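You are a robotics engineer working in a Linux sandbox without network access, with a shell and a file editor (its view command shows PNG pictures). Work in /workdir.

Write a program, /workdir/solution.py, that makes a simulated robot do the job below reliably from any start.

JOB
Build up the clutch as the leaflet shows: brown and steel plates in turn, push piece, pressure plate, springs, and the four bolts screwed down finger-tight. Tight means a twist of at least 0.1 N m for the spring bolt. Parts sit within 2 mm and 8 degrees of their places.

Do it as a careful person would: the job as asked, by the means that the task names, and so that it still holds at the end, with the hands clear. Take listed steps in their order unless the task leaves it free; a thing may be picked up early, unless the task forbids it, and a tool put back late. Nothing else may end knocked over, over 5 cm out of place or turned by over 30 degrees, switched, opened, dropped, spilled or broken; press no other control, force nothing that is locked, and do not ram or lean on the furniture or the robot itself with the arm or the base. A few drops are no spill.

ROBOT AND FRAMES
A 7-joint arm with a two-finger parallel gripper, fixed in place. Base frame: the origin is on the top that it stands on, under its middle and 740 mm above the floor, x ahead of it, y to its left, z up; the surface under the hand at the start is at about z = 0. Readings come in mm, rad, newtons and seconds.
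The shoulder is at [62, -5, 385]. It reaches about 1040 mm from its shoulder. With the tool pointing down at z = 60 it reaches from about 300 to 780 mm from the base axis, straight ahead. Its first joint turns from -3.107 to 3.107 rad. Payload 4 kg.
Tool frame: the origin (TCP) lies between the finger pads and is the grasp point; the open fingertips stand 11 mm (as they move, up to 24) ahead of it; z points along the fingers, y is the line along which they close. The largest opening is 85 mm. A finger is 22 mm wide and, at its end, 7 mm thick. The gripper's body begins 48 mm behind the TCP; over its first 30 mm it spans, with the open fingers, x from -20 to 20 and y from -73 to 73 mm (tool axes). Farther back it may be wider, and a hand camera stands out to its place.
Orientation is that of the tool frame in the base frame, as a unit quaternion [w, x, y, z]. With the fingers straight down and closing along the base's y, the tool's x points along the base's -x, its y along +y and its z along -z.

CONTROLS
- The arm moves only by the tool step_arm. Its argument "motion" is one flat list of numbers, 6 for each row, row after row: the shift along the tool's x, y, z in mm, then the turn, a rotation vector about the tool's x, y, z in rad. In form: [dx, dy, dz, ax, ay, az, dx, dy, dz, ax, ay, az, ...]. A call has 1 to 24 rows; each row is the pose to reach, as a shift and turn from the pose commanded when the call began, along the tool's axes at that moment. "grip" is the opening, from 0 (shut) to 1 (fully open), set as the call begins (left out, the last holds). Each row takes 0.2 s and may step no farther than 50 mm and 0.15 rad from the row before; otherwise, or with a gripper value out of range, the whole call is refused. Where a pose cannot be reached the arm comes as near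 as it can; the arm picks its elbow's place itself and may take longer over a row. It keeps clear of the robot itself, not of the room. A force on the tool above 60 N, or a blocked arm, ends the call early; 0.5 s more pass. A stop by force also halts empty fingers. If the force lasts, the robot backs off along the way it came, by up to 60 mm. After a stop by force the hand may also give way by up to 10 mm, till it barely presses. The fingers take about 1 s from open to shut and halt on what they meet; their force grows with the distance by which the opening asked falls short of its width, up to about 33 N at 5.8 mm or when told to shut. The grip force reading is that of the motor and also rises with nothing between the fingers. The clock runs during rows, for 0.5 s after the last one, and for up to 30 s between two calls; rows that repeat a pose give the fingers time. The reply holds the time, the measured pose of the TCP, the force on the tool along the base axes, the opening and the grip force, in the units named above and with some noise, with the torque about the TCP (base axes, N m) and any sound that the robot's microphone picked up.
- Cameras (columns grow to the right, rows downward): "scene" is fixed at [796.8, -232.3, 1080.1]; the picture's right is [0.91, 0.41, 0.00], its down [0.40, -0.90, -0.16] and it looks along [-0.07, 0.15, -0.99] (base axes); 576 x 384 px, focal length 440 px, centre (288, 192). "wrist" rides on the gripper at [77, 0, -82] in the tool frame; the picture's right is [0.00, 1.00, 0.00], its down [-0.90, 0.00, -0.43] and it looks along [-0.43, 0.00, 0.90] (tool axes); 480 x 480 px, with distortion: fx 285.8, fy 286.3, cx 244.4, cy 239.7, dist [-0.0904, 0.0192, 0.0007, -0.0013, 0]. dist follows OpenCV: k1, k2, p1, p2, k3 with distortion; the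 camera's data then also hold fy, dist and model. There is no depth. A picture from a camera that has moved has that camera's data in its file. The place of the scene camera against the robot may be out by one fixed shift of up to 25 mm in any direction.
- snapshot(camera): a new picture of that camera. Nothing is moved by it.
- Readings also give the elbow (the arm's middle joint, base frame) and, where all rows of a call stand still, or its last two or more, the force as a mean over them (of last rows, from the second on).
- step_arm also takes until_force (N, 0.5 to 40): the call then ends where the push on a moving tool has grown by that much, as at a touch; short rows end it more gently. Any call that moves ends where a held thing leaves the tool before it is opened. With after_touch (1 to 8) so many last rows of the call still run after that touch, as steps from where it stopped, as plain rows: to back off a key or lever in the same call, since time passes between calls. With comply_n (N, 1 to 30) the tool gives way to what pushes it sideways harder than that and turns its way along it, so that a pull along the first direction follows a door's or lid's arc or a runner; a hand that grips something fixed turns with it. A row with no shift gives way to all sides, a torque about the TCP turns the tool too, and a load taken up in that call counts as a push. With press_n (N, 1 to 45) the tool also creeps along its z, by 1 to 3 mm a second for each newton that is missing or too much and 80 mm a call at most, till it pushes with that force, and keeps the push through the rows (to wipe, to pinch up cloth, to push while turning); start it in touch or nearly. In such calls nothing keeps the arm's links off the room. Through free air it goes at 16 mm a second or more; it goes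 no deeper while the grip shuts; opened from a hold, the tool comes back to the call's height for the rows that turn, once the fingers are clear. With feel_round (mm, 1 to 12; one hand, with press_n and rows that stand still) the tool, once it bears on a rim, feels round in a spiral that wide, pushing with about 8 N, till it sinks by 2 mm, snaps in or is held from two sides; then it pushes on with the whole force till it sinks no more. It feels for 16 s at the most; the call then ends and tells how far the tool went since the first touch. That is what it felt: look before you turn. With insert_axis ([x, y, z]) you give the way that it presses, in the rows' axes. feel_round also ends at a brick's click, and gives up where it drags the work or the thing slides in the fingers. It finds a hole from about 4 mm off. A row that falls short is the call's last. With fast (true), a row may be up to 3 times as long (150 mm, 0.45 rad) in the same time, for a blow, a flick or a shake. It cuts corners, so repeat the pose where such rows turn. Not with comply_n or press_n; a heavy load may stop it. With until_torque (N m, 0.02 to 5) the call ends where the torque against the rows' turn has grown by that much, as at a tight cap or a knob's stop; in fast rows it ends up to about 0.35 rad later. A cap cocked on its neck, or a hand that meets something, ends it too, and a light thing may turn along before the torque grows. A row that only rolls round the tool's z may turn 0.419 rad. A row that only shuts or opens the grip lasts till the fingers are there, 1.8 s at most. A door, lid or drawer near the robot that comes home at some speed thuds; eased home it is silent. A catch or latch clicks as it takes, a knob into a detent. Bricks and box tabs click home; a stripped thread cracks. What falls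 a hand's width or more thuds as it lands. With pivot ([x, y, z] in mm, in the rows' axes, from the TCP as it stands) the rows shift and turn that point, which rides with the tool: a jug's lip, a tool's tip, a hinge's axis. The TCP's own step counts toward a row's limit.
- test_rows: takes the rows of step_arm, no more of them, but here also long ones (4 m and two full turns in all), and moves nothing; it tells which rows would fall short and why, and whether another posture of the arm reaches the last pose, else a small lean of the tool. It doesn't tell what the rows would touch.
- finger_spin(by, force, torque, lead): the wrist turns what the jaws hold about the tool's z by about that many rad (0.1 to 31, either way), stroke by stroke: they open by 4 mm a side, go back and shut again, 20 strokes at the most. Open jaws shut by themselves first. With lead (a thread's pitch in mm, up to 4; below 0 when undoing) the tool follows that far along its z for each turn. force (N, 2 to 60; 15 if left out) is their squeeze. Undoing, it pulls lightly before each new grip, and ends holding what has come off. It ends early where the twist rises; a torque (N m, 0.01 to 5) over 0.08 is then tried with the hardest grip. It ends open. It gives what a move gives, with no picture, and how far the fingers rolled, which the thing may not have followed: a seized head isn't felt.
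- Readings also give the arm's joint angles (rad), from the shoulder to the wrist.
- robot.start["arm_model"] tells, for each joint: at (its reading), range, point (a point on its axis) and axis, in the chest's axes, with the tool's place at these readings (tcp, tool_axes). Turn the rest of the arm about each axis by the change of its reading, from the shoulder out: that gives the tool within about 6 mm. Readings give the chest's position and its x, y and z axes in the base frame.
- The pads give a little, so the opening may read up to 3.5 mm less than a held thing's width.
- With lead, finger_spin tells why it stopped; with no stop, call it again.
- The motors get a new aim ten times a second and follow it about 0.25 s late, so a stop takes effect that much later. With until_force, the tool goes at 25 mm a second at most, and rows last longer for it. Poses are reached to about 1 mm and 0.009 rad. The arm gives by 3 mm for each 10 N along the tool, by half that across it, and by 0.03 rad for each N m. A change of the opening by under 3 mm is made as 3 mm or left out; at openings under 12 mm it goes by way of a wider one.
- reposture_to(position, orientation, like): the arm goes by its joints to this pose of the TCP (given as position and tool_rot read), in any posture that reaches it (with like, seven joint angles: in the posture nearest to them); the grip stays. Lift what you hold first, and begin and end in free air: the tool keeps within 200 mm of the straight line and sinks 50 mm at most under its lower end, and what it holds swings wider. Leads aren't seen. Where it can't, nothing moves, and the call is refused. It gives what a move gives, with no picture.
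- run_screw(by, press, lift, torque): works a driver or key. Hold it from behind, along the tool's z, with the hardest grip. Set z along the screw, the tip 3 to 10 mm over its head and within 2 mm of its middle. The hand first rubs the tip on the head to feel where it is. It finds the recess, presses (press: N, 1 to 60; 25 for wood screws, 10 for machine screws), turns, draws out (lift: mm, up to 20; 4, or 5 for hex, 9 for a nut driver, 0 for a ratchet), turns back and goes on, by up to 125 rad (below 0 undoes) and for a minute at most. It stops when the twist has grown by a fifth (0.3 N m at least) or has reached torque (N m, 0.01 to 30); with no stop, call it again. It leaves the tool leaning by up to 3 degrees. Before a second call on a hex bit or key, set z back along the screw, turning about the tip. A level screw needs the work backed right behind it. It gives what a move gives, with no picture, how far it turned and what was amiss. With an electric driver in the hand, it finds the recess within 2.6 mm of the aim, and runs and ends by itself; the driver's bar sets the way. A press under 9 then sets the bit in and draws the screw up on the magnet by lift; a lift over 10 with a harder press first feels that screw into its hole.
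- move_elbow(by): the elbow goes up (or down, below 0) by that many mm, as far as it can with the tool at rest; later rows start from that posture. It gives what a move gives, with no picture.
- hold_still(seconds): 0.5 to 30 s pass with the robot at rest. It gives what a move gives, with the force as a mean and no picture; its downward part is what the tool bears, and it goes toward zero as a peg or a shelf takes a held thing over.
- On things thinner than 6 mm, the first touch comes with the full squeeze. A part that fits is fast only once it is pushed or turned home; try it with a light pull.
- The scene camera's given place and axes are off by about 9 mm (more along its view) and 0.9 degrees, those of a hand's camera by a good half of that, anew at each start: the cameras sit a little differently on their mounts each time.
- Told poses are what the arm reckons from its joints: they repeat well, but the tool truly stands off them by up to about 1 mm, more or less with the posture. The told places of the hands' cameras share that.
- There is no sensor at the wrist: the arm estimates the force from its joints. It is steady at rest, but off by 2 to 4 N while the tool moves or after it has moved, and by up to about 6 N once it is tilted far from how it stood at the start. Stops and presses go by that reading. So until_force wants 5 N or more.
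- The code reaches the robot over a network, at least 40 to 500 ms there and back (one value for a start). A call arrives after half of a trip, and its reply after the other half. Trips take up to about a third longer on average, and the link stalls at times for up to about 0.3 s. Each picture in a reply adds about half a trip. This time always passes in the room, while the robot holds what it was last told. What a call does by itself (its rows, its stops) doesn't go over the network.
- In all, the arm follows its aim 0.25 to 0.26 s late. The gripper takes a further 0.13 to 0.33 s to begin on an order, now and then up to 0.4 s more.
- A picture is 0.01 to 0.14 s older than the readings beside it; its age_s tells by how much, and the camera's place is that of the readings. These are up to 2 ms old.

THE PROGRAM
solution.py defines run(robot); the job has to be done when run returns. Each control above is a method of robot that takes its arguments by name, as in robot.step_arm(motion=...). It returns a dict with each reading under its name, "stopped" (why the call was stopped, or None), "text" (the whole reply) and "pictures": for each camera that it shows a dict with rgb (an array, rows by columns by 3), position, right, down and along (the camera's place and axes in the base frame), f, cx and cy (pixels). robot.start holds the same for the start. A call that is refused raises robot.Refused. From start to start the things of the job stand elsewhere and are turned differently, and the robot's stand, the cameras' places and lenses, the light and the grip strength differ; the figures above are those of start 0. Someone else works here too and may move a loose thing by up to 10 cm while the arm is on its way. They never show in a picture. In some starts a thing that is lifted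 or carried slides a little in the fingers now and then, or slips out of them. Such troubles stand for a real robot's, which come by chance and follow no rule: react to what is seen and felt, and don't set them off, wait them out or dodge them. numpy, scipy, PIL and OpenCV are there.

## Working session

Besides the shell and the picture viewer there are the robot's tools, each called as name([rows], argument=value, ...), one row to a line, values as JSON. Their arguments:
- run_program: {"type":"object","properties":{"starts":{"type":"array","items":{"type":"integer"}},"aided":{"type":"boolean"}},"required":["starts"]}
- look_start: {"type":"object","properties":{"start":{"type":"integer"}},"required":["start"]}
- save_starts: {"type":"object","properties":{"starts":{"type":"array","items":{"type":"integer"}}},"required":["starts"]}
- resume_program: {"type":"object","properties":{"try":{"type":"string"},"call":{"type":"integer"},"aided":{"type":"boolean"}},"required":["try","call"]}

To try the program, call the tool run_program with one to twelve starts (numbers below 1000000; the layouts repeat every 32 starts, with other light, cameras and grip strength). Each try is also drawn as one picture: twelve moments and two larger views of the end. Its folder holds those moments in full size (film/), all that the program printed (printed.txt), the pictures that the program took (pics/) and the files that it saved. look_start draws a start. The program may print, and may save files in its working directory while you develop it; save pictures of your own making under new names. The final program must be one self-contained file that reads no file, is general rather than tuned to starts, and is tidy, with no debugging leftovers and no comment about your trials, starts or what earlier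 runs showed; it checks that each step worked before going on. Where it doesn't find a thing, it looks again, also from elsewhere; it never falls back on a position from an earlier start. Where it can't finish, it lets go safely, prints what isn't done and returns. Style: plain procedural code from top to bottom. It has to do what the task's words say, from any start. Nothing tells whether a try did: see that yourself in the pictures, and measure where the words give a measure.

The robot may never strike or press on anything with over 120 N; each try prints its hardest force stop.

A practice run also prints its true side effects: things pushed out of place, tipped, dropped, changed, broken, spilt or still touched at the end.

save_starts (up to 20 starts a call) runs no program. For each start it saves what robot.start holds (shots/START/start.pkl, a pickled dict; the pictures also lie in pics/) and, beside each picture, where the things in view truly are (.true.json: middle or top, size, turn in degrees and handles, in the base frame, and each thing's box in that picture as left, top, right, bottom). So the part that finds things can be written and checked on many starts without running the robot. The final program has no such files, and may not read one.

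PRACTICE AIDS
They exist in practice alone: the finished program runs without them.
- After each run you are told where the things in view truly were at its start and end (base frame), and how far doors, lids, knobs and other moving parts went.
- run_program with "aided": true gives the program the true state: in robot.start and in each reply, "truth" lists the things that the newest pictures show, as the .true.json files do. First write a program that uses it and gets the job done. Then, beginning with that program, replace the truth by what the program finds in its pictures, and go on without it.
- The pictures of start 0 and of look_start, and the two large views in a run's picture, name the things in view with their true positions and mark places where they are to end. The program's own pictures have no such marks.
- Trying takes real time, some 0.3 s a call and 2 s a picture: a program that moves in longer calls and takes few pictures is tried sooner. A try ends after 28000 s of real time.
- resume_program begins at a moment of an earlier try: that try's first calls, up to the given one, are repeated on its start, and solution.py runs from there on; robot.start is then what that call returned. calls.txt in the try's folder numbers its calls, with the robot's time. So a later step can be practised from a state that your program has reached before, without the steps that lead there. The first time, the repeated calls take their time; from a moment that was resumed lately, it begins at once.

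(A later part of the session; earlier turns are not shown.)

```bash
cd /workdir; cat src/4_look.py
```

```text
# ---------------------------------------------------------------- looking

def bearing_of(point):
    """The direction from the shoulder to a point, seen from above."""
    return float(np.arctan2(point[1] - S.shoulder[1], point[0] - S.shoulder[0]))


def eye_on(target, tool, away, back, aside=0.0):
    """The tool shifted so that its camera sees the target at this distance and these angles."""
    sight = np.array([-np.tan(back), np.tan(aside), 1.0])
    return moved_to(tool, target - tool[:3, :3] @ (EYE + away * sight / np.linalg.norm(sight)))


def look_at(target, away, angles=((10, 0),), turn=0.0):
    """Pictures of a place, one for each pair of viewing angles; turn asks for another side."""
    relief, hand = widened(relief_without(), 6), hand_points(85)
    walls, options = widened(S.bare, 12), []
    for heading, tilt in product(np.arange(-120, 121, 30) * DEG, np.array([-30, -15, 0, 12, 24, 36, 48]) * DEG):
        tools = [eye_on(target, hand_down(bearing_of(target) + heading, tilt), away, back * DEG, aside * DEG)
                 for back, aside in angles]
        joints = [joints_for(tool) for tool in tools]
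        if any(j is None for j in joints) or min(arm_clearance(j, hand, relief) for j in joints) < 15:
            continue
        sights = np.array([np.linspace(target, placed(tool, EYE), 30)[4:] for tool in tools])
        hidden = (sights[..., 2] < walls[cells_of(sights)]).any(1).sum()
        cost = max(map(awkwardness, joints)) + 2 * abs(tilt - 6 * DEG) + abs(heading - turn) * (2 if turn else 0.2)
        options.append((cost + 2 * hidden, tools))
    if not options:
        return []
    tools = min(options, key=lambda option: option[0])[1]
    if distance(tools[-1], S.tool) < distance(tools[0], S.tool):
        tools.reverse()
    if not travel(tools[0], 85):
        return []
    return [take_picture() for tool in tools if tool is tools[0] or not move(tool)]


def set_board(posts):
    S.board = raised(posts, -POST_TOP)
    S.bare = bare_relief()


def posts_pose():
    return raised(S.board, POST_TOP)


def locate_basket():
    """Finds the basket with the scene camera and then its posts with the wrist camera."""
    for swing in (0.0, 0.5, -0.5, 0.0):
        if swing:
            goal = moved_to(hand_down(swing), S.shoulder + 450 * outward(swing) + 50 * UP)
            move(moved_to(S.aim, (*S.aim[:2, 3], goal[2, 3])))
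            reposture(goal, joints_for(goal))
        S.board = find_board(take_picture("scene"))
        if S.board is None:
            continue
        S.bare = widened(bare_relief(), 50)
        for picture in look_at(posts_pose()[:3, 3], 205, turn=swing):
            posts = find_posts(picture, posts_pose(), 70)
            if posts is not None:
                set_board(posts)
                return
    raise RuntimeError("the basket was not found")


def calibrate():
    """Views the posts with the hand turned all round, and feels their height with a fingertip."""
    middle, views = posts_pose()[:3, 3], []
    for heading, height, aside in ((0, 170, 0), (-130, 170, 0), (-130, 65, 0), (-45, 65, 0), (45, 65, 0),
                                   (130, 65, 0), (130, 170, 0), (0, 100, 75), (0, 100, -75)):
        tool = hand_down(bearing_of(middle) + heading * DEG)
        tool = moved_to(tool, middle + height * UP) @ pose_of((-abs(aside), aside, 0))
        if joints_for(tool) is not None and travel(tool):
            picture = take_picture()
            seen = find_posts(picture, posts_pose(), 16)
            if seen is not None:
                views.append((picture, seen))
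    if len(views) < 5:
        raise RuntimeError("the posts were not seen well enough to calibrate the camera")
    posts = adjust_mount(views, moved_to(posts_pose(), (*middle[:2], POST_TOP)), 3.0)
    set_board(posts)
    set_grip(0)
    touch = moved_to(hand_down(bearing_of(middle)), placed(posts, POSTS[0]) + tip_reach(0) * UP)
    travel(raised(touch, 30))
    move(raised(touch, 10))
    if not feel_to(raised(touch, -10), 1.5):
        raise RuntimeError("the posts are not where they were seen")
    posts[2, 3] = S.tool[2, 3] - tip_reach(0)
    move(raised(touch, 40))
    for picture, seen in views:
        remount(picture)
        seen[:] = fit([picture], post_outline, posts, (2, 2, 2, 0, 0, 0.03), (3, 1.5, 1.5))[0]
    set_board(adjust_mount(views, posts, 0.05))


def survey(turn=0.0):
    """Looks over the whole board from high up and lists the loose parts anew."""
    pictures = []
    for x, y in product((0, -165, -330, 165, 330), (-190, -20)):
        patch = placed(S.board, level_grid((x, y, 20), 85, 17).reshape(-1, 3))
        covered = np.zeros(len(patch), bool)
        for picture in pictures:
            sight = picture.pose[:3, 3] - patch
            covered |= in_view(picture, project(picture, patch)) & (np.hypot(*sight[:, :2].T) < 0.8 * sight[:, 2])
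        if covered.mean() < 0.95:
            pictures += look_at(placed(S.board, (x, y, 20)), 310, turn=turn)
    if S.wood is None:
        measure_wood(pictures)
        measure_table(pictures)
    parts_in(pictures)


def examine(part, seat, within=9.0, turn=0.0):
    """Measures a part from close by. Tells whether it is about where it was thought to be."""
    place, relief = part.pose[:3, 3], relief_without(part)
    if part.kind in PLATES:
        pictures = look_at(place, 215, ((10, -13), (10, 13)), turn)
    else:
        pictures = look_at(place, 165, ((0, -22), (30, 0), (0, 22)), turn)
    if not pictures:
        return False
    for other in S.fitted:
        if other.kind == part.kind not in PLATES and other is not part:
            hide(pictures, placed(other.pose, surface_points(other.kind)), 2)
    floors = floors_near(part.kind, place, relief)
    if np.linalg.norm((place - seat[:3, 3])[:2]) < 30:
        floors += [pose[2, 3] - resting(part.kind, 0, 0)[2, 3] for pose in (seat, part.pose)]
    pose, part.quality = pose_in(pictures, part.kind, place, within, floors)
    part.measured = part.quality > 0.45
    if part.measured:
        part.pose = pose
    return part.measured


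def begin(robot):
    S.robot, S.aim, S.mount, S.leaflet_foot = robot, None, np.eye(4), 95.0
    S.parts, S.spares, S.fitted, S.table_edge, S.wood = [], {}, [], WORK_AREA[2], None
    measure_arm(robot.start)
    note(robot.start)
```

```bash
cd /workdir; cat src/5_plan.py
```

```text
# ---------------------------------------------------------------- choosing how to take and put a part

def pad_on(point, heading, tilt, across, depth, width):
    """The tool with this point between its pads, so far off their middle and so far from their tips."""
    return moved_to(hand_down(heading, tilt), point) @ pose_of((-across, 0, depth - tip_reach(width)))


def ring_grips(kind):
    """Pinches across a ring's band, centred on the line along which the pads touch it.

    Yields a cost, the tool's poses in the part's frame, the width, and whether the grip can fit the part.
    """
    for tilt, below, side in product(np.array([0.01, 10, 20, 30, 42, 50]) * DEG, (10, 8, 6.5, 5, 3.7, 2, 0.2), (1, -1)):
        across = min(0, below / (2 * np.sin(tilt)) - 11)
        depth = (below - (across + 11) * np.sin(tilt)) / np.cos(tilt)
        contact = min(max(below - 1, 0.1) / np.sin(tilt), 22) / np.cos(tilt)
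        for angle, radius, width, shortest, cost in RING_HOLDS[kind]:
            if contact > shortest:
                grip = spin(angle) @ pad_on((radius, 0, 0), side * np.pi / 2, tilt, across, depth, width)
                cost += 1.5 * tilt + 0.15 * abs(below - 6.5 - 7 * tilt) + 2 / max(below, 0.5)
                yield cost, [turn @ grip for turn in turns_of(kind, grip)], width, True


def solid_grips(part):
    """Grips across a part's axis: on its top end, or else on its rim to turn it over."""
    down = -part.pose[2, :3]
    turns = [spin(np.arctan2(down[1], down[0]) + angle * DEG) for angle in range(0, 360, 15 if abs(down[2]) > 0.9 else 180)]
    level, width, wanted, lowest = HOLDS[part.kind]
    for across, depth in product((-7, -3.5, 0, 3.5), (2.5, 4.2, 6.5)):
        for tilt in np.array([0.01, 10, 20, 30, 40, 50, 62]) * DEG:
            contact = min(depth / np.cos(tilt), (11 + across) / np.sin(tilt))
            if level - depth * np.cos(tilt) - (11 + across) * np.sin(tilt) > lowest - 0.3:
                grip = pad_on(level * UP, 0, tilt, across, depth, width)
                cost = 2.5 * tilt + 0.4 * abs(wanted - contact) + 0.06 * abs(across + 11 * np.sin(tilt))
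                yield cost, [turn @ grip for turn in turns], width, True
        if part.kind in RIM_HOLDS and lean_of(part.pose) > 45 * DEG:
            rim_level, rim_width = RIM_HOLDS[part.kind]
            for slant in np.arange(0, 60, 12) * DEG:
                grip = pad_on(rim_level * UP, 0, lean_of(part.pose) - slant, across, depth, rim_width)
                yield 1.5 * slant + 0.08 * abs(across) + 3 / depth, [turn @ grip for turn in turns], rim_width, False


def way_out(tool):
    """The direction along the pads that is nearest to straight up."""
    way = UP - tool[2, 1] * tool[:3, 1]
    return way / np.linalg.norm(way)


def backed_off(tool, by):
    return moved_to(tool, tool[:3, 3] + by * way_out(tool))


def viewpoint(tool):
    """Where the hand waits before a grip, with the part in sight of its camera."""
    return backed_off(tool @ pose_of((0, 0, -32)), 14)


def approach_to(tool, width, reliefs):
    """The roomiest way for the open fingers to stand at a pose: its cost and its opening."""
    for slack, margin, cost in APPROACHES:
        if clearance(tool, hand_points(width + slack), reliefs[margin]) > 0.7:
            return cost, width + slack
    return np.inf, width


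def picks_of(part, reliefs, final_only):
    """Ways to grip a part where it lies, the plainest grips first."""
    grips = ring_grips(part.kind) if part.kind in RINGS else solid_grips(part)
    for plainness, poses, width, final in sorted(grips, key=lambda grip: grip[0]):
        for flip in (0, np.pi) if final or not final_only else ():
            options = []
            for grip in poses @ spin(flip):
                tool = part.pose @ grip
                joints = joints_for(tool) if abs(tool[2, 1]) < 0.8 else None
                if joints is not None:
                    options.append((plainness + awkwardness(joints) + 2 * abs(tool[2, 1]), grip, tool))
            best = SimpleNamespace(cost=np.inf)
            for cost, grip, tool in sorted(options, key=lambda option: option[0]):
                if cost < best.cost and clearance(tool, hand_points(width), reliefs[0]) > 0.7:
                    crowding, opening = approach_to(tool, width, reliefs)
                    waiting = viewpoint(tool)
                    if (cost + crowding < best.cost and joints_for(waiting) is not None
                            and clearance(waiting, hand_points(opening), reliefs[5]) > 2):
                        best = SimpleNamespace(plainness=plainness, cost=cost + crowding, grip=grip, width=width, opening=opening)
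            if best.cost < np.inf:
                yield best


def with_part(kind, grip, width):
    """Points of the hand and of the part in it, in the tool frame, and the room that they need."""
    points, room = hand_points(width)
    held = local(grip, surface_points(kind)[::5])
    return np.vstack([points, held]), np.r_[room, np.zeros(len(held))]


def turns_of(kind, grip):
    """The turns of a held part about its axis that leave it looking the same, squared to the hand."""
    if kind in PLATES:
        return [spin(angle) for angle in np.arange(0, 6.2, PERIODS[kind])]
    return [spin(angle + np.arctan2(grip[0, 1], grip[1, 1])) for angle in np.arange(0, 6.2, 15 * DEG)]


def followable(poses):
    """Whether the arm can pass through these poses without a leap of its joints."""
    joints = [joints_for(pose) for pose in poses]
    return all(j is not None for j in joints) and abs(np.diff(joints, axis=0)).max() < 0.5


def best_put(kind, grip, width, start, goals, reliefs):
    """The best way to bring a held part to one of these goals (pose, cost, free fall), or None."""
    puts, turns = [], turns_of(kind, grip)
    hand = [np.concatenate(both) for both in zip(hand_points(width), hand_points(width + 4))]
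    for goal, cost, fall in goals:
        for turn in turns if lean_of(goal) < 0.01 else turns[::12]:
            tool = goal @ turn @ grip
            joints = joints_for(tool)
            rise = np.inf if joints is None else max(0, 0.8 - clearance(tool, hand, reliefs[1]))
            if rise <= fall:
                swing = np.linalg.norm(turn_of(start.T @ tool))
                crowding = 0.6 * (clearance(raised(tool, rise), hand, reliefs[3]) < 0.7)
                effort = awkwardness(joints) + 0.08 * rise + 0.25 * swing + crowding
                puts.append(SimpleNamespace(cost=cost + effort, goal=goal, pose=raised(goal @ turn, rise)))
    body = with_part(kind, grip, width)
    for put in sorted(puts, key=lambda put: put.cost)[:6]:
        put.route = route(start, put.pose @ grip, body, reliefs[14], 12)
        if followable([start, *put.route, put.pose @ grip]):
            return put
    return None


def free_spots(relief):
    """A few places on the board with room all round, within easy reach."""
    x, y = work_grid()
    grid = placed(S.board, np.dstack([x, y, 0 * x + BOARD_TOP]))
    room = CELL * cv2.distanceTransform((abs(relief[cells_of(grid)] - grid[..., 2]) < 1).astype(np.uint8), cv2.DIST_L2, 5)
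    reach = np.linalg.norm((grid - S.shoulder)[..., :2], axis=2)
    return [grid[cell] for cell in peaks((np.minimum(room, 45) - abs(reach - 500) / 25) * (room > 25), 5, 45)[:4]]


def rests_for(part, reliefs):
    """Goals on the board from which a part is easier to fit than from where it lies."""
    if part.kind in PLATES:
        spots = [placed(S.board, (x, y, RAIL_TOP)) for x in (-330, -180, 180, 330) for y in (-148, 8)]
        poses = [S.board @ moved_to(np.eye(4), local(S.board, spot) - SHAPES[part.kind][0][1] * UP) for spot in spots
                 if reliefs[0][cells_of(level_grid(spot, 64, 2))].max() < spot[2] + 1]
    else:
        leans = [lean * DEG for lean in RESTING_LEANS[part.kind] if lean * DEG < lean_of(part.pose) + 0.2]
        poses = [pose_of(spot) @ resting(part.kind, lean, heading) @ spin(-30 * DEG)
                 for spot in free_spots(reliefs[0]) for lean in leans
                 for heading in np.arange(0, 360, 30 if lean else 360) * DEG]
    goals = []
    for pose in poses:
        rested = SimpleNamespace(kind=part.kind, pose=pose)
        for final in (True, False)[int(lean_of(pose) > 105 * DEG):]:
            pick = next(picks_of(rested, reliefs, final), None)
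            if pick is not None:
                goals.append((pose, 0.5 * pick.cost + 1.2 * lean_of(pose) ** 2 + 3 * (not final), 0.0))
                break
    return sorted(goals, key=lambda goal: goal[1])


def reliefs_without(part):
    """The relief widened by several margins; the widest is to carry things by."""
    relief = relief_without(part)
    return {margin: widened(relief, margin) for margin in (0, 1, 3, 5, 14)}


def plan_for(part, seat):
    """How to grip a part so as to bring it to its seat, or else to a better rest. None if it can't be."""
    reliefs = reliefs_without(part)
    for direct in (True, False):
        goals = [(seat, 0.0, HIGHEST_RELEASE[part.kind] + S.board[2, 3] - seat[2, 3])] if direct else rests_for(part, reliefs)
        best, tried = None, 0
        for pick in picks_of(part, reliefs, direct) if goals else ():
            tried += best is not None
            if best is not None and (tried > 40 or pick.plainness + goals[0][1] > best.total):
                break
            put = best_put(part.kind, pick.grip, pick.width, backed_off(part.pose @ pick.grip, 20), goals, reliefs)
            if put is not None and (best is None or pick.cost + put.cost < best.total):
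                best = SimpleNamespace(**vars(pick), total=pick.cost + put.cost, goals=goals, direct=direct, put=put)
        if best is not None:
            return best
    return None
```

```bash
cd /workdir; cat src/6_work.py; cat dev/rec.py; cat dev/build.sh dev/lg.sh dev/ed.py dev/off.py
```

```text
# ---------------------------------------------------------------- taking and putting

def grip_seen(part, grip):
    """Measures how a part sits in the fingers. Returns the tool's pose in the part's frame."""
    pictures, axes = [take_picture()], S.tool[:3, :3]
    expected = S.tool @ np.linalg.inv(grip)
    pose, quality = refit(pictures, part.kind, expected, (1.5, 0.5, 0.3, 0.03, 0.05, 0.05), axes=axes)
    if quality < 0.6 or distance(pose, expected) > 2:
        tips = S.tool @ pose_of((0, 0, tip_reach(S.width) - 5))
        shifts = np.array([(x, 0, z) for x, z in product(np.arange(-8, 9, 2.0), np.arange(-2, 9, 2.0))]) @ axes.T
        trials = [(tips @ pose_of(turn=(0, swing, 0)) @ np.linalg.inv(tips) @ expected, shifts)
                  for swing in np.arange(-40, 41, 5) * DEG]
        for trial in likeliest(pictures, part.kind, trials, 5):
            trial, trial_quality = refit(pictures, part.kind, trial, (2, 1, 2, 0.05, 0.08, 0.08), (5, 3, 2, 1.5), axes)
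            if trial_quality > max(quality + 0.04, 0.35):
                pose, quality = trial, trial_quality
    part.pose, part.quality = pose if quality > 0.3 else expected, quality
    return np.linalg.inv(part.pose) @ S.tool


def close_on(part, pick):
    """Takes a last look at a part and shuts the fingers on it. Tells whether they hold it."""
    if not travel(viewpoint(part.pose @ pick.grip), pick.opening):
        return False
    pose, part.quality = refit([take_picture()], part.kind, part.pose, (1.5, 1.5, 0.2, 0, 0, 0.02))
    if part.quality < 0.3:
        return False
    part.pose = pose
    for aside in (0, 1.2, -1.2):
        tool = pose @ pick.grip @ pose_of((0, aside, 0))
        if move(backed_off(tool, 14), 15):
            break
        settle_at(backed_off(tool, 14))
        if feel_to(tool) < 1.2:
            settle_at(tool)
            set_grip(0)
            part.pose = moved_to(pose, pose[:3, 3] + tool[:3, 1] * local(pose @ pick.grip, S.tool[:3, 3])[1])
            if abs(S.width - pick.width) < 3:
                return True
            set_grip(pick.opening)
            break
    move(backed_off(S.aim, 30), 10)
    return False


def holding():
    return S.holding and S.width > 5


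def let_go():
    set_grip(S.width + 5)
    move(backed_off(S.aim, 30), 8)


def feel_in():
    """Feels round for the hole or post that the held part has just missed."""
    down = -S.aim[2, :3]
    reply = S.robot.step_arm(motion=[0.0] * 12, press_n=8, feel_round=3, insert_axis=down.tolist())
    S.aim = None
    note(reply)


def carry(part, plan, seat):
    """Lifts a gripped part and brings it to its seat or to a rest. Tells whether it was put down there."""
    reliefs, grip, origin = reliefs_without(part), np.linalg.inv(part.pose) @ S.tool, part.pose
    goals, misses = plan.goals, 0
    move(backed_off(S.aim, 22), 6)
    for _ in range(10):
        if not holding():
            break
        grip = grip_seen(part, grip)
        put = best_put(part.kind, grip, plan.width, S.aim, goals, reliefs)
        if put is None or misses > 2:
            goals, misses = rests_for(part, reliefs) + [(origin, 20.0, 15.0)], 0
            continue
        tool = put.pose @ grip
        if np.linalg.norm((tool - S.aim)[:2, 3]) > 6 or np.linalg.norm(turn_of(tool.T @ S.aim)) > 0.1:
            move(put.route[-1], 30, via=put.route[:-1])
            continue
        settle_at(moved_to(tool, (*tool[:2, 3], S.aim[2, 3])))
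        hover = S.aim
        short = feel_to(tool)
        if short > 2.5 and misses and holding() and part.kind not in RINGS and goals is plan.goals and plan.direct:
            feel_in()
            short = S.tool[2, 3] - tool[2, 3]
        if short <= 2.5 and holding():
            let_go()
            part.pose = moved_to(put.pose, put.goal[:3, 3])
            return True
        misses += 1
        move(hover, 6)
    if holding():
        feel_to(raised(S.aim, -200), 3)
        let_go()
    part.pose, part.measured = S.tool @ np.linalg.inv(grip), False
    return False


def hangs(part, seat):
    """Whether a plate lies over its seat but hasn't dropped."""
    return part.kind in PLATES and np.linalg.norm((part.pose - seat)[:2, 3]) < 9 and lean_of(part.pose) < 20 * DEG


def slide_home(part, seat):
    """Presses both open fingertips on a plate that hangs over its seat, and slides it until it drops."""
    top = placed(part.pose, SHAPES[part.kind][0][2] * UP)
    turn = wrapped(heading_of(seat) - heading_of(part.pose), PERIODS[part.kind])
    heading = bearing_of(top)
    if lean_of(part.pose) > 2 * DEG:
        heading += wrapped(np.arctan2(part.pose[1, 2], part.pose[0, 2]) + np.pi / 2 - heading, np.pi)
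    tool = moved_to(hand_down(heading), top + tip_reach(85) * UP)
    if not travel(raised(tool, 14 + 50 * np.sin(lean_of(part.pose))), 85):
        return
    feel_to(raised(tool, -3), 1.5)
    home = moved_to(spin(turn) @ S.aim, (*seat[:2, 3], S.aim[2, 3]))
    poses = [between(S.aim, home, share) for share in np.linspace(0, 1, 12)] + [home @ spin(0.04 * np.sin(k * np.pi / 4)) for k in range(9)]
    note(S.robot.step_arm(motion=rows_to(poses), press_n=6))
    S.aim = S.tool
    move(raised(S.aim, 40), 10)
    part.pose = seat


# ---------------------------------------------------------------- the job

def leaflet_steps():
    """The kinds of part in the order of the leaflet, each with its pose once it is put on."""
    steps, level = [], STACK_FOOT
    for kind in (RINGS * 4)[:7]:
        half = SHAPES[kind][0][2] + 0.15
        steps.append((kind, (level + half) * UP))
        level += 2 * half
    steps += [("push piece", HUB_FLOOR * UP), ("pressure plate", level * UP)]
    steps += [(kind, post + height * UP) for kind, height in (("spring", 85.5), ("bolt", 106)) for post in POSTS]
    return [(kind, S.board @ pose_of(place)) for kind, place in steps]


def sits(part, seat):
    x, y, z = local(seat, part.pose[:3, 3])
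    return np.hypot(x, y) < 3 and abs(z) < 2.8 and lean_of(part.pose) < (3 if part.kind in PLATES else 12) * DEG


def in_basket(part):
    return np.linalg.norm((part.pose - S.board)[:2, 3]) < 60


def turn_in_line(part):
    """The order in which like parts are taken: what lies on other things, then row by row."""
    x, y, z = local(S.board, part.pose[:3, 3])
    return not in_basket(part), part.tries, not part.measured, not (part.kind in RINGS and z > RAIL_TOP + 4), round(y / 100), abs(x)


def find(kind, seat, afresh):
    """A loose part of this kind, measured from close by. Looks again, from other sides, if it has to."""
    for turn in (None, 0.0, 1.3, -1.3)[afresh:]:
        if turn is not None:
            survey(turn)
        loose = sorted((part for part in S.parts if part.kind == kind), key=turn_in_line)
        if sum(part.measured for part in loose + S.fitted if part.kind == kind) < COUNTS[kind]:
            fallen = new_part(kind, moved_to(seat, (*S.board[:2, 3], seat[2, 3])))
            if examine(fallen, seat, 45, turn or 0.0):
                S.parts.append(fallen)
                return fallen
        for part in loose + S.spares[kind]:
            expected = part.measured
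            if examine(part, seat, turn=turn or 0.0):
                S.parts = [other for other in S.parts if other is not part] + [part]
                S.spares[kind] = [other for other in S.spares[kind] if other is not part]
                return part
            if expected and turn is None:
                break
    raise RuntimeError(f"no loose {kind} was found")


def put_on(kind, seat):
    """Brings a part of this kind to its seat, and sees that it sits there."""
    part = find(kind, seat, False)
    for _ in range(14):
        if sits(part, seat):
            S.parts = [other for other in S.parts if other is not part]
            S.fitted.append(part)
            return part
        part.tries += 1
        if hangs(part, seat) and part.tries % 4:
            slide_home(part, seat)
        elif (plan := plan_for(part, seat)) is None:
            part = find(kind, seat, False)
            continue
        elif close_on(part, plan) and not carry(part, plan, seat):
            part = find(kind, seat, True)
            continue
        if not examine(part, seat):
            part = find(kind, seat, True)
    raise RuntimeError(f"a {kind} could not be brought to its seat")


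def screw_down(bolt, seat):
    """Turns a bolt that stands in its post until it is down on the post and finger-tight."""
    level, width = HOLDS["bolt"][:2]
    for _ in range(3):
        heading = bearing_of(seat[:3, 3])
        heading += wrapped(heading_of(bolt.pose) - heading, 60 * DEG)
        bolt.pose = moved_to(levelled(bolt.pose), (*seat[:2, 3], bolt.pose[2, 3]))
        grip = np.linalg.inv(bolt.pose) @ pad_on(placed(bolt.pose, level * UP), heading, 0, 0, 3.5, width)
        tight = False
        if close_on(bolt, SimpleNamespace(grip=grip, width=width, opening=width + 8)):
            for _ in range(6):
                reply = S.robot.finger_spin(by=25, force=20, torque=TIGHT, lead=PITCH)
                S.aim = None
                note(reply)
                if reply["stopped"]:
                    tight = "torque" in reply["stopped"]
                    break
            bolt.pose = moved_to(bolt.pose, (S.tool @ np.linalg.inv(grip))[:3, 3])
            move(raised(S.aim, 30), 8)
        if examine(bolt, seat) and tight and bolt.pose[2, 3] < posts_pose()[2, 3] + 3.5:
            return
    raise RuntimeError("a bolt could not be screwed down")


def run(robot):
    begin(robot)
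    try:
        locate_basket()
        calibrate()
        survey()
        for kind, seat in leaflet_steps():
            part = put_on(kind, seat)
            if kind == "bolt":
                screw_down(part, seat)
        print("The clutch is built up and its four bolts are finger-tight.")
    except (RuntimeError, robot.Refused) as trouble:
        missing = [f"{count - done} x {kind}" for kind, count in COUNTS.items()
                   if (done := sum(part.kind == kind for part in S.fitted)) < count]
        print(f"Not finished: {trouble}. Still to be fitted: {', '.join(missing) or 'nothing'}.")
    move(raised(S.aim, 80))


# ======================= dev recorder
import pickle as _pk, time as _time, os as _os, builtins as _bi, traceback as _tb, sys as _sys
np.set_printoptions(precision=2,suppress=True,linewidth=200)
_LOG=open('log.txt','a'); _CALLS=open('rec.txt','a'); _N=[0,0,0.0]
START=int(_os.getcwd().split('start')[-1]) if 'start' in _os.getcwd() else -1
def log(*a): _bi.print(f'[{_N[0]} {_N[2]:.0f}s p{_N[1]}]',*a,file=_LOG,flush=True)
_SKIP=('time_s','position','tool_rot','force','ft_torque','width','finger_force','joint angles','elbow','chest position','chest axes',"joints allow a turn about the tool's z of",'mean force')
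class _Rec:
    def __init__(s,r):
        s.r=r; s.Refused=r.Refused; s.start=dict(r.start)
        if 'arm_model' not in s.start: s.start['arm_model']=_pk.load(open('/workdir/shots/0/start.pkl','rb'))['arm_model']
    def __getattr__(s,name):
        def call(**k):
            fs=[]; f=_sys._getframe(1)
            while f and f.f_code.co_name!='run': fs.append(f.f_code.co_name); f=f.f_back
            who='<'.join(fs[:4])
            try: r=getattr(s.r,name)(**k)
            except s.Refused as e: log('REFUSED',name,who,str(e)[:200]); raise
            _N[0]+=1
            if name=='snapshot':
                p=dict(r['pictures'][k['camera']]); p['png']=cv2.imencode('.png',p.pop('rgb'))[1]
                _pk.dump(dict(shot=p,tool=S.tool,width=S.width if k['camera']=='wrist' else None,mount=S.mount,board=getattr(S,'board',None),wood=getattr(S,'wood',None),truth=r.get('truth'),who=who,call=_N[0]),open(f'p{_N[1]:03d}.pkl','wb'))
                S.truth=r.get('truth'); _bi.print(_N[0],'pic',_N[1],who,file=_CALLS,flush=True); _N[1]+=1
            elif 'position' in r:
                _N[2]=r['time_s']; ex=[l[:110] for l in r['text'].split('\n') if l.split(':')[0] not in _SKIP]
                o={a:b for a,b in k.items() if a not in('motion','position','orientation','like')}
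                _bi.print(_N[0],r['time_s'],name,who,o,np.array(r['position']),'w',r['width'],'F',r['force'],'q',np.array(r['joint angles']),ex,file=_CALLS,flush=True)
                if r['stopped'] and 'until_force' not in k and name!='finger_spin': log('STOP',name,who,r['stopped'][:90],np.array(r['position']))
            return r
        return call
_NAME={'friction plate':'friction plate','steel plate':'steel clutch plate','pressure plate':'pressure plate','push piece':'brass push piece','spring':'clutch spring','bolt':'spring bolt'}
_MID={'pressure plate':12.25,'push piece':1.15,'bolt':-2.05}
def _d(part):
    c=placed(part.pose,_MID.get(part.kind,0)*UP); b=np.linalg.inv(S.board)@part.pose
    s=f"{part.kind[:6]} {b[:3,3].round(1)} L{lean_of(part.pose)/DEG:.0f} y{wrapped(heading_of(b),PERIODS.get(part.kind,1e-9))/DEG:.0f} q{getattr(part,'quality',0):.2f}"
    T=[t for t in getattr(S,'truth',None) or [] if t['name']==_NAME[part.kind]]
    if T:
        t=min(T,key=lambda t:np.linalg.norm(t['centre']-c)); s+=f" |err {(c-t['centre']).round(1)} L{t['tilt']} y{wrapped(heading_of(part.pose)-t['yaw']*DEG,PERIODS.get(part.kind,1e-9))/DEG:.0f}"
    return s
def _wrap(name,after):
    f=globals()[name]
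    def g(*a,**k):
        r=f(*a,**k); after(r,*a,**k); return r
    globals()[name]=g
def _plan(pl,part,seat):
    if pl is None: return log(' plan NONE')
    a=part.pose@pl.grip; b=pl.put.pose@pl.grip
    log(f' plan {"direct" if pl.direct else "rest"} {pl.cost:.1f}+{pl.put.cost:.1f} w{pl.width}/{pl.opening} tilt {180-lean_of(a)/DEG:.0f}->{180-lean_of(b)/DEG:.0f} to',local(S.board,pl.put.pose[:3,3]).round(1),f'L{lean_of(pl.put.pose)/DEG:.0f}')
def _grip(g,part,old):
    d=np.linalg.inv(old)@g; log('  held',_d(part),'moved',(np.linalg.inv(g)[:3,3]-np.linalg.inv(old)[:3,3]).round(1),(turn_of(d)/DEG).round(1))
_wrap('examine',lambda r,part,*a,**k: log(' exam',r,_d(part)))
_wrap('plan_for',_plan); _wrap('grip_seen',_grip)
_wrap('close_on',lambda r,part,*a: log('  close',r,'w',S.width,_d(part)))
_wrap('carry',lambda r,part,*a: r or log('  CARRY FAILED',_d(part)))
_wrap('feel_to',lambda r,*a,**k: r>1.5 and log('  short',round(r,1)))
_wrap('slide_home',lambda r,*a: log('  SLIDE_HOME'))
_wrap('feel_in',lambda r: log('  FEEL_IN',S.tool[:3,3]))
_wrap('put_on',lambda r,*a: log('DONE',len(S.fitted),r.kind))
_wrap('calibrate',lambda r: log('cal',S.board[:3,3],round(heading_of(S.board)/DEG,2)))
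_wrap('survey',lambda r,*a: log('SURVEY',' '.join(f"{p.kind[:2]}({local(S.board,p.pose[:3,3])[0]:.0f},{local(S.board,p.pose[:3,3])[1]:.0f},{p.pose[2,3]:.0f}"+(f' L{lean_of(p.pose)/DEG:.0f}' if lean_of(p.pose)>.06 else '')+(f' q{p.quality:.2f}' if p.quality<.6 else '')+')' for p in S.parts)))
def print(*a): log('PRINT',*a); _bi.print(*a)
_run=run
def run(robot):
    t=_time.process_time()
    try: _run(_Rec(robot))
    except Exception: log(_tb.format_exc())
    log('cpu',round(_time.process_time()-t))
#!/bin/bash
# usage: build.sh [extra.py]   (dev build with the recorder)
cd /workdir; cat src/[0-9]_*.py $1 dev/rec.py > solution.py; python3 -m py_compile solution.py
#!/bin/bash
# usage: lg.sh RUN [from] [count]
sed -e 's/; the commanded.*//' -e 's/  */ /g' -e 's/\[ /[/g' -e 's/ \]/]/g' -e 's/ exam True/ ex/' -e 's/ close True/ cl/' /workdir/runs/$1/log.txt | tail -n +${2:-1} | head -${3:-400} | cut -c1-${4:-330}
def edit(f,*pairs):
    f='/workdir/'+f; s=open(f).read()
    for a,b in pairs:
        assert a in s,(f,a); s=s.replace(a,b)
    open(f,'w').write(s)
def swap(f,start,end,new):
    f='/workdir/'+f; s=open(f).read(); i=s.index(start); j=s.index(end,i+1) if end else len(s)
    open(f,'w').write(s[:i]+new+s[j:])
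import sys,time,pickle,glob,os; sys.path.insert(0,'/workdir/dev')
from tru import *
from mont import mont
for _f in sorted(glob.glob('/workdir/src/[0-9]_*.py')): exec(compile(open(_f).read(),_f,'exec'))
np.set_printoptions(precision=2,suppress=True,linewidth=200)
_st=pickle.load(open('/workdir/shots/0/start.pkl','rb')); S.aim=None; S.table_edge=-290; S.fitted=[]; S.spares={}; S.leaflet_foot=95.; S.parts=[]; S.mount=np.eye(4); measure_arm(_st); note(_st)
def raw(run,n): return pickle.load(open(f'/workdir/runs/{run}/p{n:03d}.pkl','rb'))
def load(run,n,mount=None):
    d=raw(run,n); sh=d['shot']; sh['rgb']=cv2.imdecode(sh['png'],1); S.tool=d['tool']; S.mount=d['mount'] if mount is None else mount
    if d['board'] is not None: S.board=d['board']
    if d.get('wood') is not None: S.wood=d['wood']
    p=prepared(sh,d['width']); p.rgb=sh['rgb']; p.truth=d['truth']; p.who=d['who']; return p
def count(run): return len(glob.glob(f'/workdir/runs/{run}/p[0-9]*.pkl'))
def drawn(p,items=(),scale=2,around=None,half=60,gamma=1,mask=False):
    im=(255*(p.rgb/255.)**gamma).astype(np.uint8)
    if mask: im[...,2]=np.where(p.free,im[...,2],160)
    im=cv2.resize(im,None,fx=scale,fy=scale,interpolation=cv2.INTER_CUBIC)
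    for pts,col in items:
        for u in project(p,pts).reshape(-1,2): cv2.circle(im,tuple(int(round(((x+.5)*scale-.5)*16)) for x in u),14,col,-1,cv2.LINE_AA,4)
    if around is not None:
        u=(project(p,np.array(around,float))*scale).astype(int); h=int(half*scale); im=np.pad(im,((h,h),(h,h),(0,0)))
        u=u.clip(0,im.shape[0]-2*h); im=im[u[1]:u[1]+2*h,u[0]:u[0]+2*h]
    return im
def out(ims,cols): mont(ims,'/workdir/v/a.png',cols,1)
import re
def closeups(run,name):
    o=[]
    for l in open(f'/workdir/runs/{run}/log.txt'):
        m=re.match(r'\[\d+ \d+s p(\d+)\] seen (\d) (.*) \[(.*)\] (\S+) (\S+)',l)
        if m and name in m[3] and m[2]=='2': o.append(((int(m[1])-2,int(m[1])-1),np.array(eval(m[4])),float(m[5]),float(m[6])))
    return o
RUNS=sorted(r for r in os.listdir('/workdir/runs') if r[:3] in('014','015') and r!='014_start5')
def truth_of(run):
    T={}
    for n in range(count(run)):
        for t in raw(run,n)['truth'] or []: T[tuple(t['centre'])]=t
    return list(T.values())
def overview_of(run): return [load(run,n) for n in range(count(run)) if 'overview' in raw(run,n)['who']]
N={'friction plate':'friction plate','steel clutch plate':'steel plate','pressure plate':'pressure plate','brass push piece':'push piece','clutch spring':'spring','spring bolt':'bolt'}
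```

```bash
cd /workdir; ls runs | tail -30; ls runs/018_start3 | head -20; dev/lg.sh 018_start3 1 400 260 | tail -75; nproc; free -g
```

```text
008_start13
008_start14
008_start6
008_start7
009_start3
010_start3
011_start3
012_start3
013_start3
014_start16
014_start2
014_start5
015_start15
015_start22
015_start25
015_start27
015_start28
015_start30
015_start5
015_start7
015_start8
015_start9
016_start1
016_start3
017_start3
017_start4
018_start1
018_start3
019_start3
019_start4
calls.txt
film
film.png
log.txt
p000.pkl
p001.pkl
p002.pkl
p003.pkl
p004.pkl
p005.pkl
p006.pkl
p007.pkl
p008.pkl
p009.pkl
p010.pkl
p011.pkl
p012.pkl
p013.pkl
p014.pkl
p015.pkl
[472 778s p113] plan direct 1.4+2.3 w25.5/33.5 tilt 20->20 to [0. 0. 83.] L0
[486 797s p114] cl w 25.7 pressu [179.9 8.1 22.4] L0 y-0 q0.92 |err [0.2 -0.7 0.2] L0 y-0
[488 799s p115] held pressu [179.4 7.4 44.4] L1 y-2 q0.74 |err [-0. -0.5 0.2] L0 y-0 moved [-0.2 0.4 0.] [0.2 1. -2.2]
[490 803s p116] held pressu [0.2 -0.7 109.7] L1 y0 q0.74 |err [-0.3 -0.2 0.5] L1 y0 moved [0.2 -0.2 0.1] [0.7 -0.2 0.5]
[503 825s p118] ex pressu [-0.2 0.2 66.1] L0 y-1 q0.81 |err [0.1 -0.3 -0.1] L0 y-1
[503 825s p118] DONE 9 pressure plate
[510 833s p121] ex spring [-25.1 -151.9 24.8] L0 y-0 q0.82 |err [0. -0.5 -0.7] L0 y0
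[510 833s p121] plan direct 0.1+0.3 w19.5/27.5 tilt 0->0 to [18. 18. 88.6] L0
[521 849s p122] cl w 19.6 spring [-25. -151.7 24.8] L0 y-0 q0.90 |err [0.1 -0.2 -0.7] L0 y0
[523 851s p123] held spring [-25.8 -151.7 46.6] L2 y0 q0.81 |err [-0.7 -0.3 0.2] L0 y-0 moved [-0.6 0.2 -0.] [-0.2 2. -0.]
[525 854s p124] held spring [17.3 18.2 121.2] L0 y-0 q0.81 |err [-0.4 -0.4 -0.3] L2 y-0 moved [-0.4 -0.1 -0.1] [-0.3 -0. -0.]
[537 872s p127] ex spring [18.1 17.7 86.6] L0 y0 q0.76 |err [0.4 0.1 -0.8] L0 y0
[537 872s p127] DONE 10 spring
[543 878s p130] ex spring [25.1 -152.2 25.] L0 y0 q0.85 |err [0.2 -0.8 -0.4] L0 y-0
[543 878s p130] plan direct 0.1+0.3 w19.5/27.5 tilt 0->0 to [-18. -18. 88.6] L0
[551 893s p131] cl w 18.0 spring [25.2 -152.2 25.1] L0 y0 q0.94 |err [0.3 -0.8 -0.4] L0 y-0
[553 895s p132] held spring [26.1 -152.9 48.] L2 y0 q0.90 |err [1.2 -0.5 0.6] L1 y0 moved [1.6 0.3 -1.] [0.6 2. 0.]
[555 898s p133] held spring [-19.2 -18.3 120.4] L1 y-0 q0.73 |err [0.1 -0.9 -0.] L2 y0 moved [-1.6 -0.3 0.5] [-0.4 0.7 -0.]
[557 900s p134] held spring [-17.2 -17.8 121.1] L0 y0 q0.86 |err [0.1 -0.3 0.7] L4 y0 moved [0.6 0.2 0.] [0.3 -0.3 0.]
[559 902s p135] held spring [-17.8 -17.6 121.7] L0 y0 q0.69 |err [0.5 -0.2 0.3] L3 y-0 moved [0.2 -0.2 0.] [-0. -0.1 -0.]
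[574 924s p138] ex spring [-17.8 -18. 86.7] L0 y-0 q0.73 |err [0.5 -0.6 -0.7] L0 y0
[574 924s p138] DONE 11 spring
[580 931s p141] ex spring [-75.1 -151.9 24.9] L0 y0 q0.81 |err [0. -0.4 -0.6] L0 y-0
[580 931s p141] plan direct 0.1+0.5 w19.5/27.5 tilt 0->0 to [-18. 18. 91.2] L0
[594 951s p142] close False w 28.1 spring [-75.3 -152. 24.9] L0 y-0 q0.85 |err [-0.2 -0.5 -0.6] L0 y0
[602 960s p145] exam False spring [-75.3 -152. 24.9] L0 y-0 q0.00 |err [-98.2 -18.5 -0.6] L0 y0
[622 990s p155] SURVEY sp(23,-134,24) sp(75,-152,25) bo(-97,-246,14 L4) bo(46,-248,14) bo(-172,-238,14) bo(20,-205,28)
[629 1007s p158] ex spring [75. -152.2 24.7] L0 y0 q0.77 |err [0.1 -0.8 -0.7] L0 y-0
[629 1007s p158] plan direct 0.4+0.4 w19.5/27.5 tilt 0->0 to [-18. 18. 85.5] L0
[639 1024s p159] cl w 18.0 spring [75.1 -151.8 24.7] L0 y0 q0.86 |err [0.2 -0.4 -0.7] L0 y-0
[641 1026s p160] held spring [75.4 -152.3 47.5] L2 y0 q0.87 |err [0.5 0. 0.] L0 y0 moved [0.1 0.4 0.] [0.6 2.1 -0.]
[643 1029s p161] held spring [-19. 17.6 120.6] L1 y0 q0.92 |err [0.3 -0.9 0.1] L2 y-0 moved [-0.8 -0.1 -0.1] [-0.5 0.9 -0.1]
[656 1050s p164] ex spring [-17.9 17.9 86.3] L0 y0 q0.75 |err [0.4 -0.7 -0.1] L0 y-0
[656 1050s p164] DONE 12 spring
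[662 1056s p167] ex spring [23.4 -133.8 25.2] L0 y-0 q0.83 |err [0.5 -0.4 -0.2] L0 y0
[662 1056s p167] plan direct 0.2+0.3 w19.5/27.5 tilt 0->0 to [18. -18. 85.5] L0
[673 1074s p168] cl w 18.4 spring [23.2 -134.2 25.2] L0 y0 q0.86 |err [0.3 -0.8 -0.2] L0 y0
[675 1076s p169] held spring [23.1 -134.1 47.] L2 y-0 q0.83 |err [0.2 0.3 0.6] L1 y0 moved [-0.2 0.4 -0.] [-0.2 1.7 -0.]
[677 1079s p170] held spring [16.9 -17.8 121.1] L1 y0 q0.85 |err [0.1 -0.4 -0.4] L2 y-0 moved [-0.6 -0.2 -0.] [-0.2 0.6 -0.]
[690 1100s p173] ex spring [18.2 -18.3 86.4] L0 y-0 q0.77 |err [0.4 0.1 -0.1] L0 y-0
[690 1100s p173] DONE 13 spring
[696 1106s p176] ex bolt [20.2 -204.9 28.6] L0 y-1 q0.72 |err [0.3 -0.5 -0.9] L0 y-1
[696 1106s p176] plan direct 0.1+0.1 w13/21 tilt 0->0 to [18. 18. 106.] L0
[707 1123s p177] cl w 12.8 bolt [20.2 -205.6 28.6] L0 y-1 q0.75 |err [0.3 -1.2 -0.9] L0 y-2
[709 1125s p178] held bolt [20.2 -205.6 50.3] L2 y-2 q0.78 |err [0.3 -0.3 -0.2] L0 y6 moved [0.2 -0. -0.] [-0. -2.2 -0.3]
[711 1129s p179] held bolt [11. 17.9 119.6] L5 y7 q0.70 |err [-5.9 -0.7 -6.9] L2 y7 moved [-6.1 -0.3 6.1] [0.1 5.3 0.4]
[726 1148s p182] ex bolt [18.9 17.2 94.4] L15 y-13 q0.55 |err [18.7 -9.2 2.] L180 y8
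[726 1148s p182] plan NONE
[732 1155s p185] ex bolt [18.6 17.3 94.2] L22 y-19 q0.55 |err [18.3 -8.9 1.8] L180 y2
[732 1155s p185] plan NONE
[738 1163s p188] ex bolt [15.5 17. 89.6] L9 y-18 q0.50 |err [15.6 -9.5 -2.9] L180 y2
[738 1163s p188] plan NONE
[744 1170s p191] ex bolt [17.8 17.8 90.6] L6 y-18 q0.49 |err [18.1 -8.6 -1.9] L180 y2
[744 1170s p191] plan NONE
[750 1178s p194] ex bolt [18. 18.1 92.9] L0 y-25 q0.46 |err [18.3 -8.5 0.4] L180 y-4
[750 1178s p194] plan NONE
[756 1185s p197] ex bolt [18.3 17.8 93.] L21 y-6 q0.54 |err [19.1 -8.3 0.6] L180 y15
[756 1185s p197] plan NONE
[762 1193s p200] ex bolt [18. 17.1 92.8] L20 y-3 q0.58 |err [17.7 -9.6 0.4] L180 y18
[762 1193s p200] plan NONE
[768 1200s p203] ex bolt [18. 17.2 86.8] L0 y-7 q0.47 |err [18.3 -9.4 -5.7] L180 y14
[768 1200s p203] plan NONE
[774 1208s p206] ex bolt [18. 17.7 87.6] L0 y-10 q0.50 |err [18.3 -8.9 -4.9] L180 y11
[774 1208s p206] plan NONE
[780 1216s p209] ex bolt [17.8 17.5 88.] L0 y28 q0.49 |err [18.2 -9.1 -4.5] L180 y-11
[780 1216s p209] plan NONE
[786 1225s p212] ex bolt [17.8 17.4 88.3] L0 y27 q0.48 |err [18.1 -9.2 -4.2] L180 y-12
[786 1225s p212] plan NONE
[792 1234s p215] ex bolt [18. 17.6 88.] L0 y4 q0.52 |err [18.3 -9. -4.5] L180 y25
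[792 1234s p215] plan NONE
[798 1243s p218] ex bolt [18.4 17.3 93.6] L17 y11 q0.61 |err [18.1 -9.3 1.2] L180 y-28
[798 1243s p218] plan NONE
[804 1252s p221] ex bolt [17.9 17.7 87.9] L0 y-3 q0.54 |err [18.2 -8.9 -4.6] L180 y18
[804 1252s p221] PRINT Not finished: a bolt could not be brought to its seat. Still to be fitted: 4 x bolt.
[805 1257s p221] cpu 92
2
               total        used        free      shared  buff/cache   available
Mem:               3           0           3           0           0           3
Swap:              0           0           0
```

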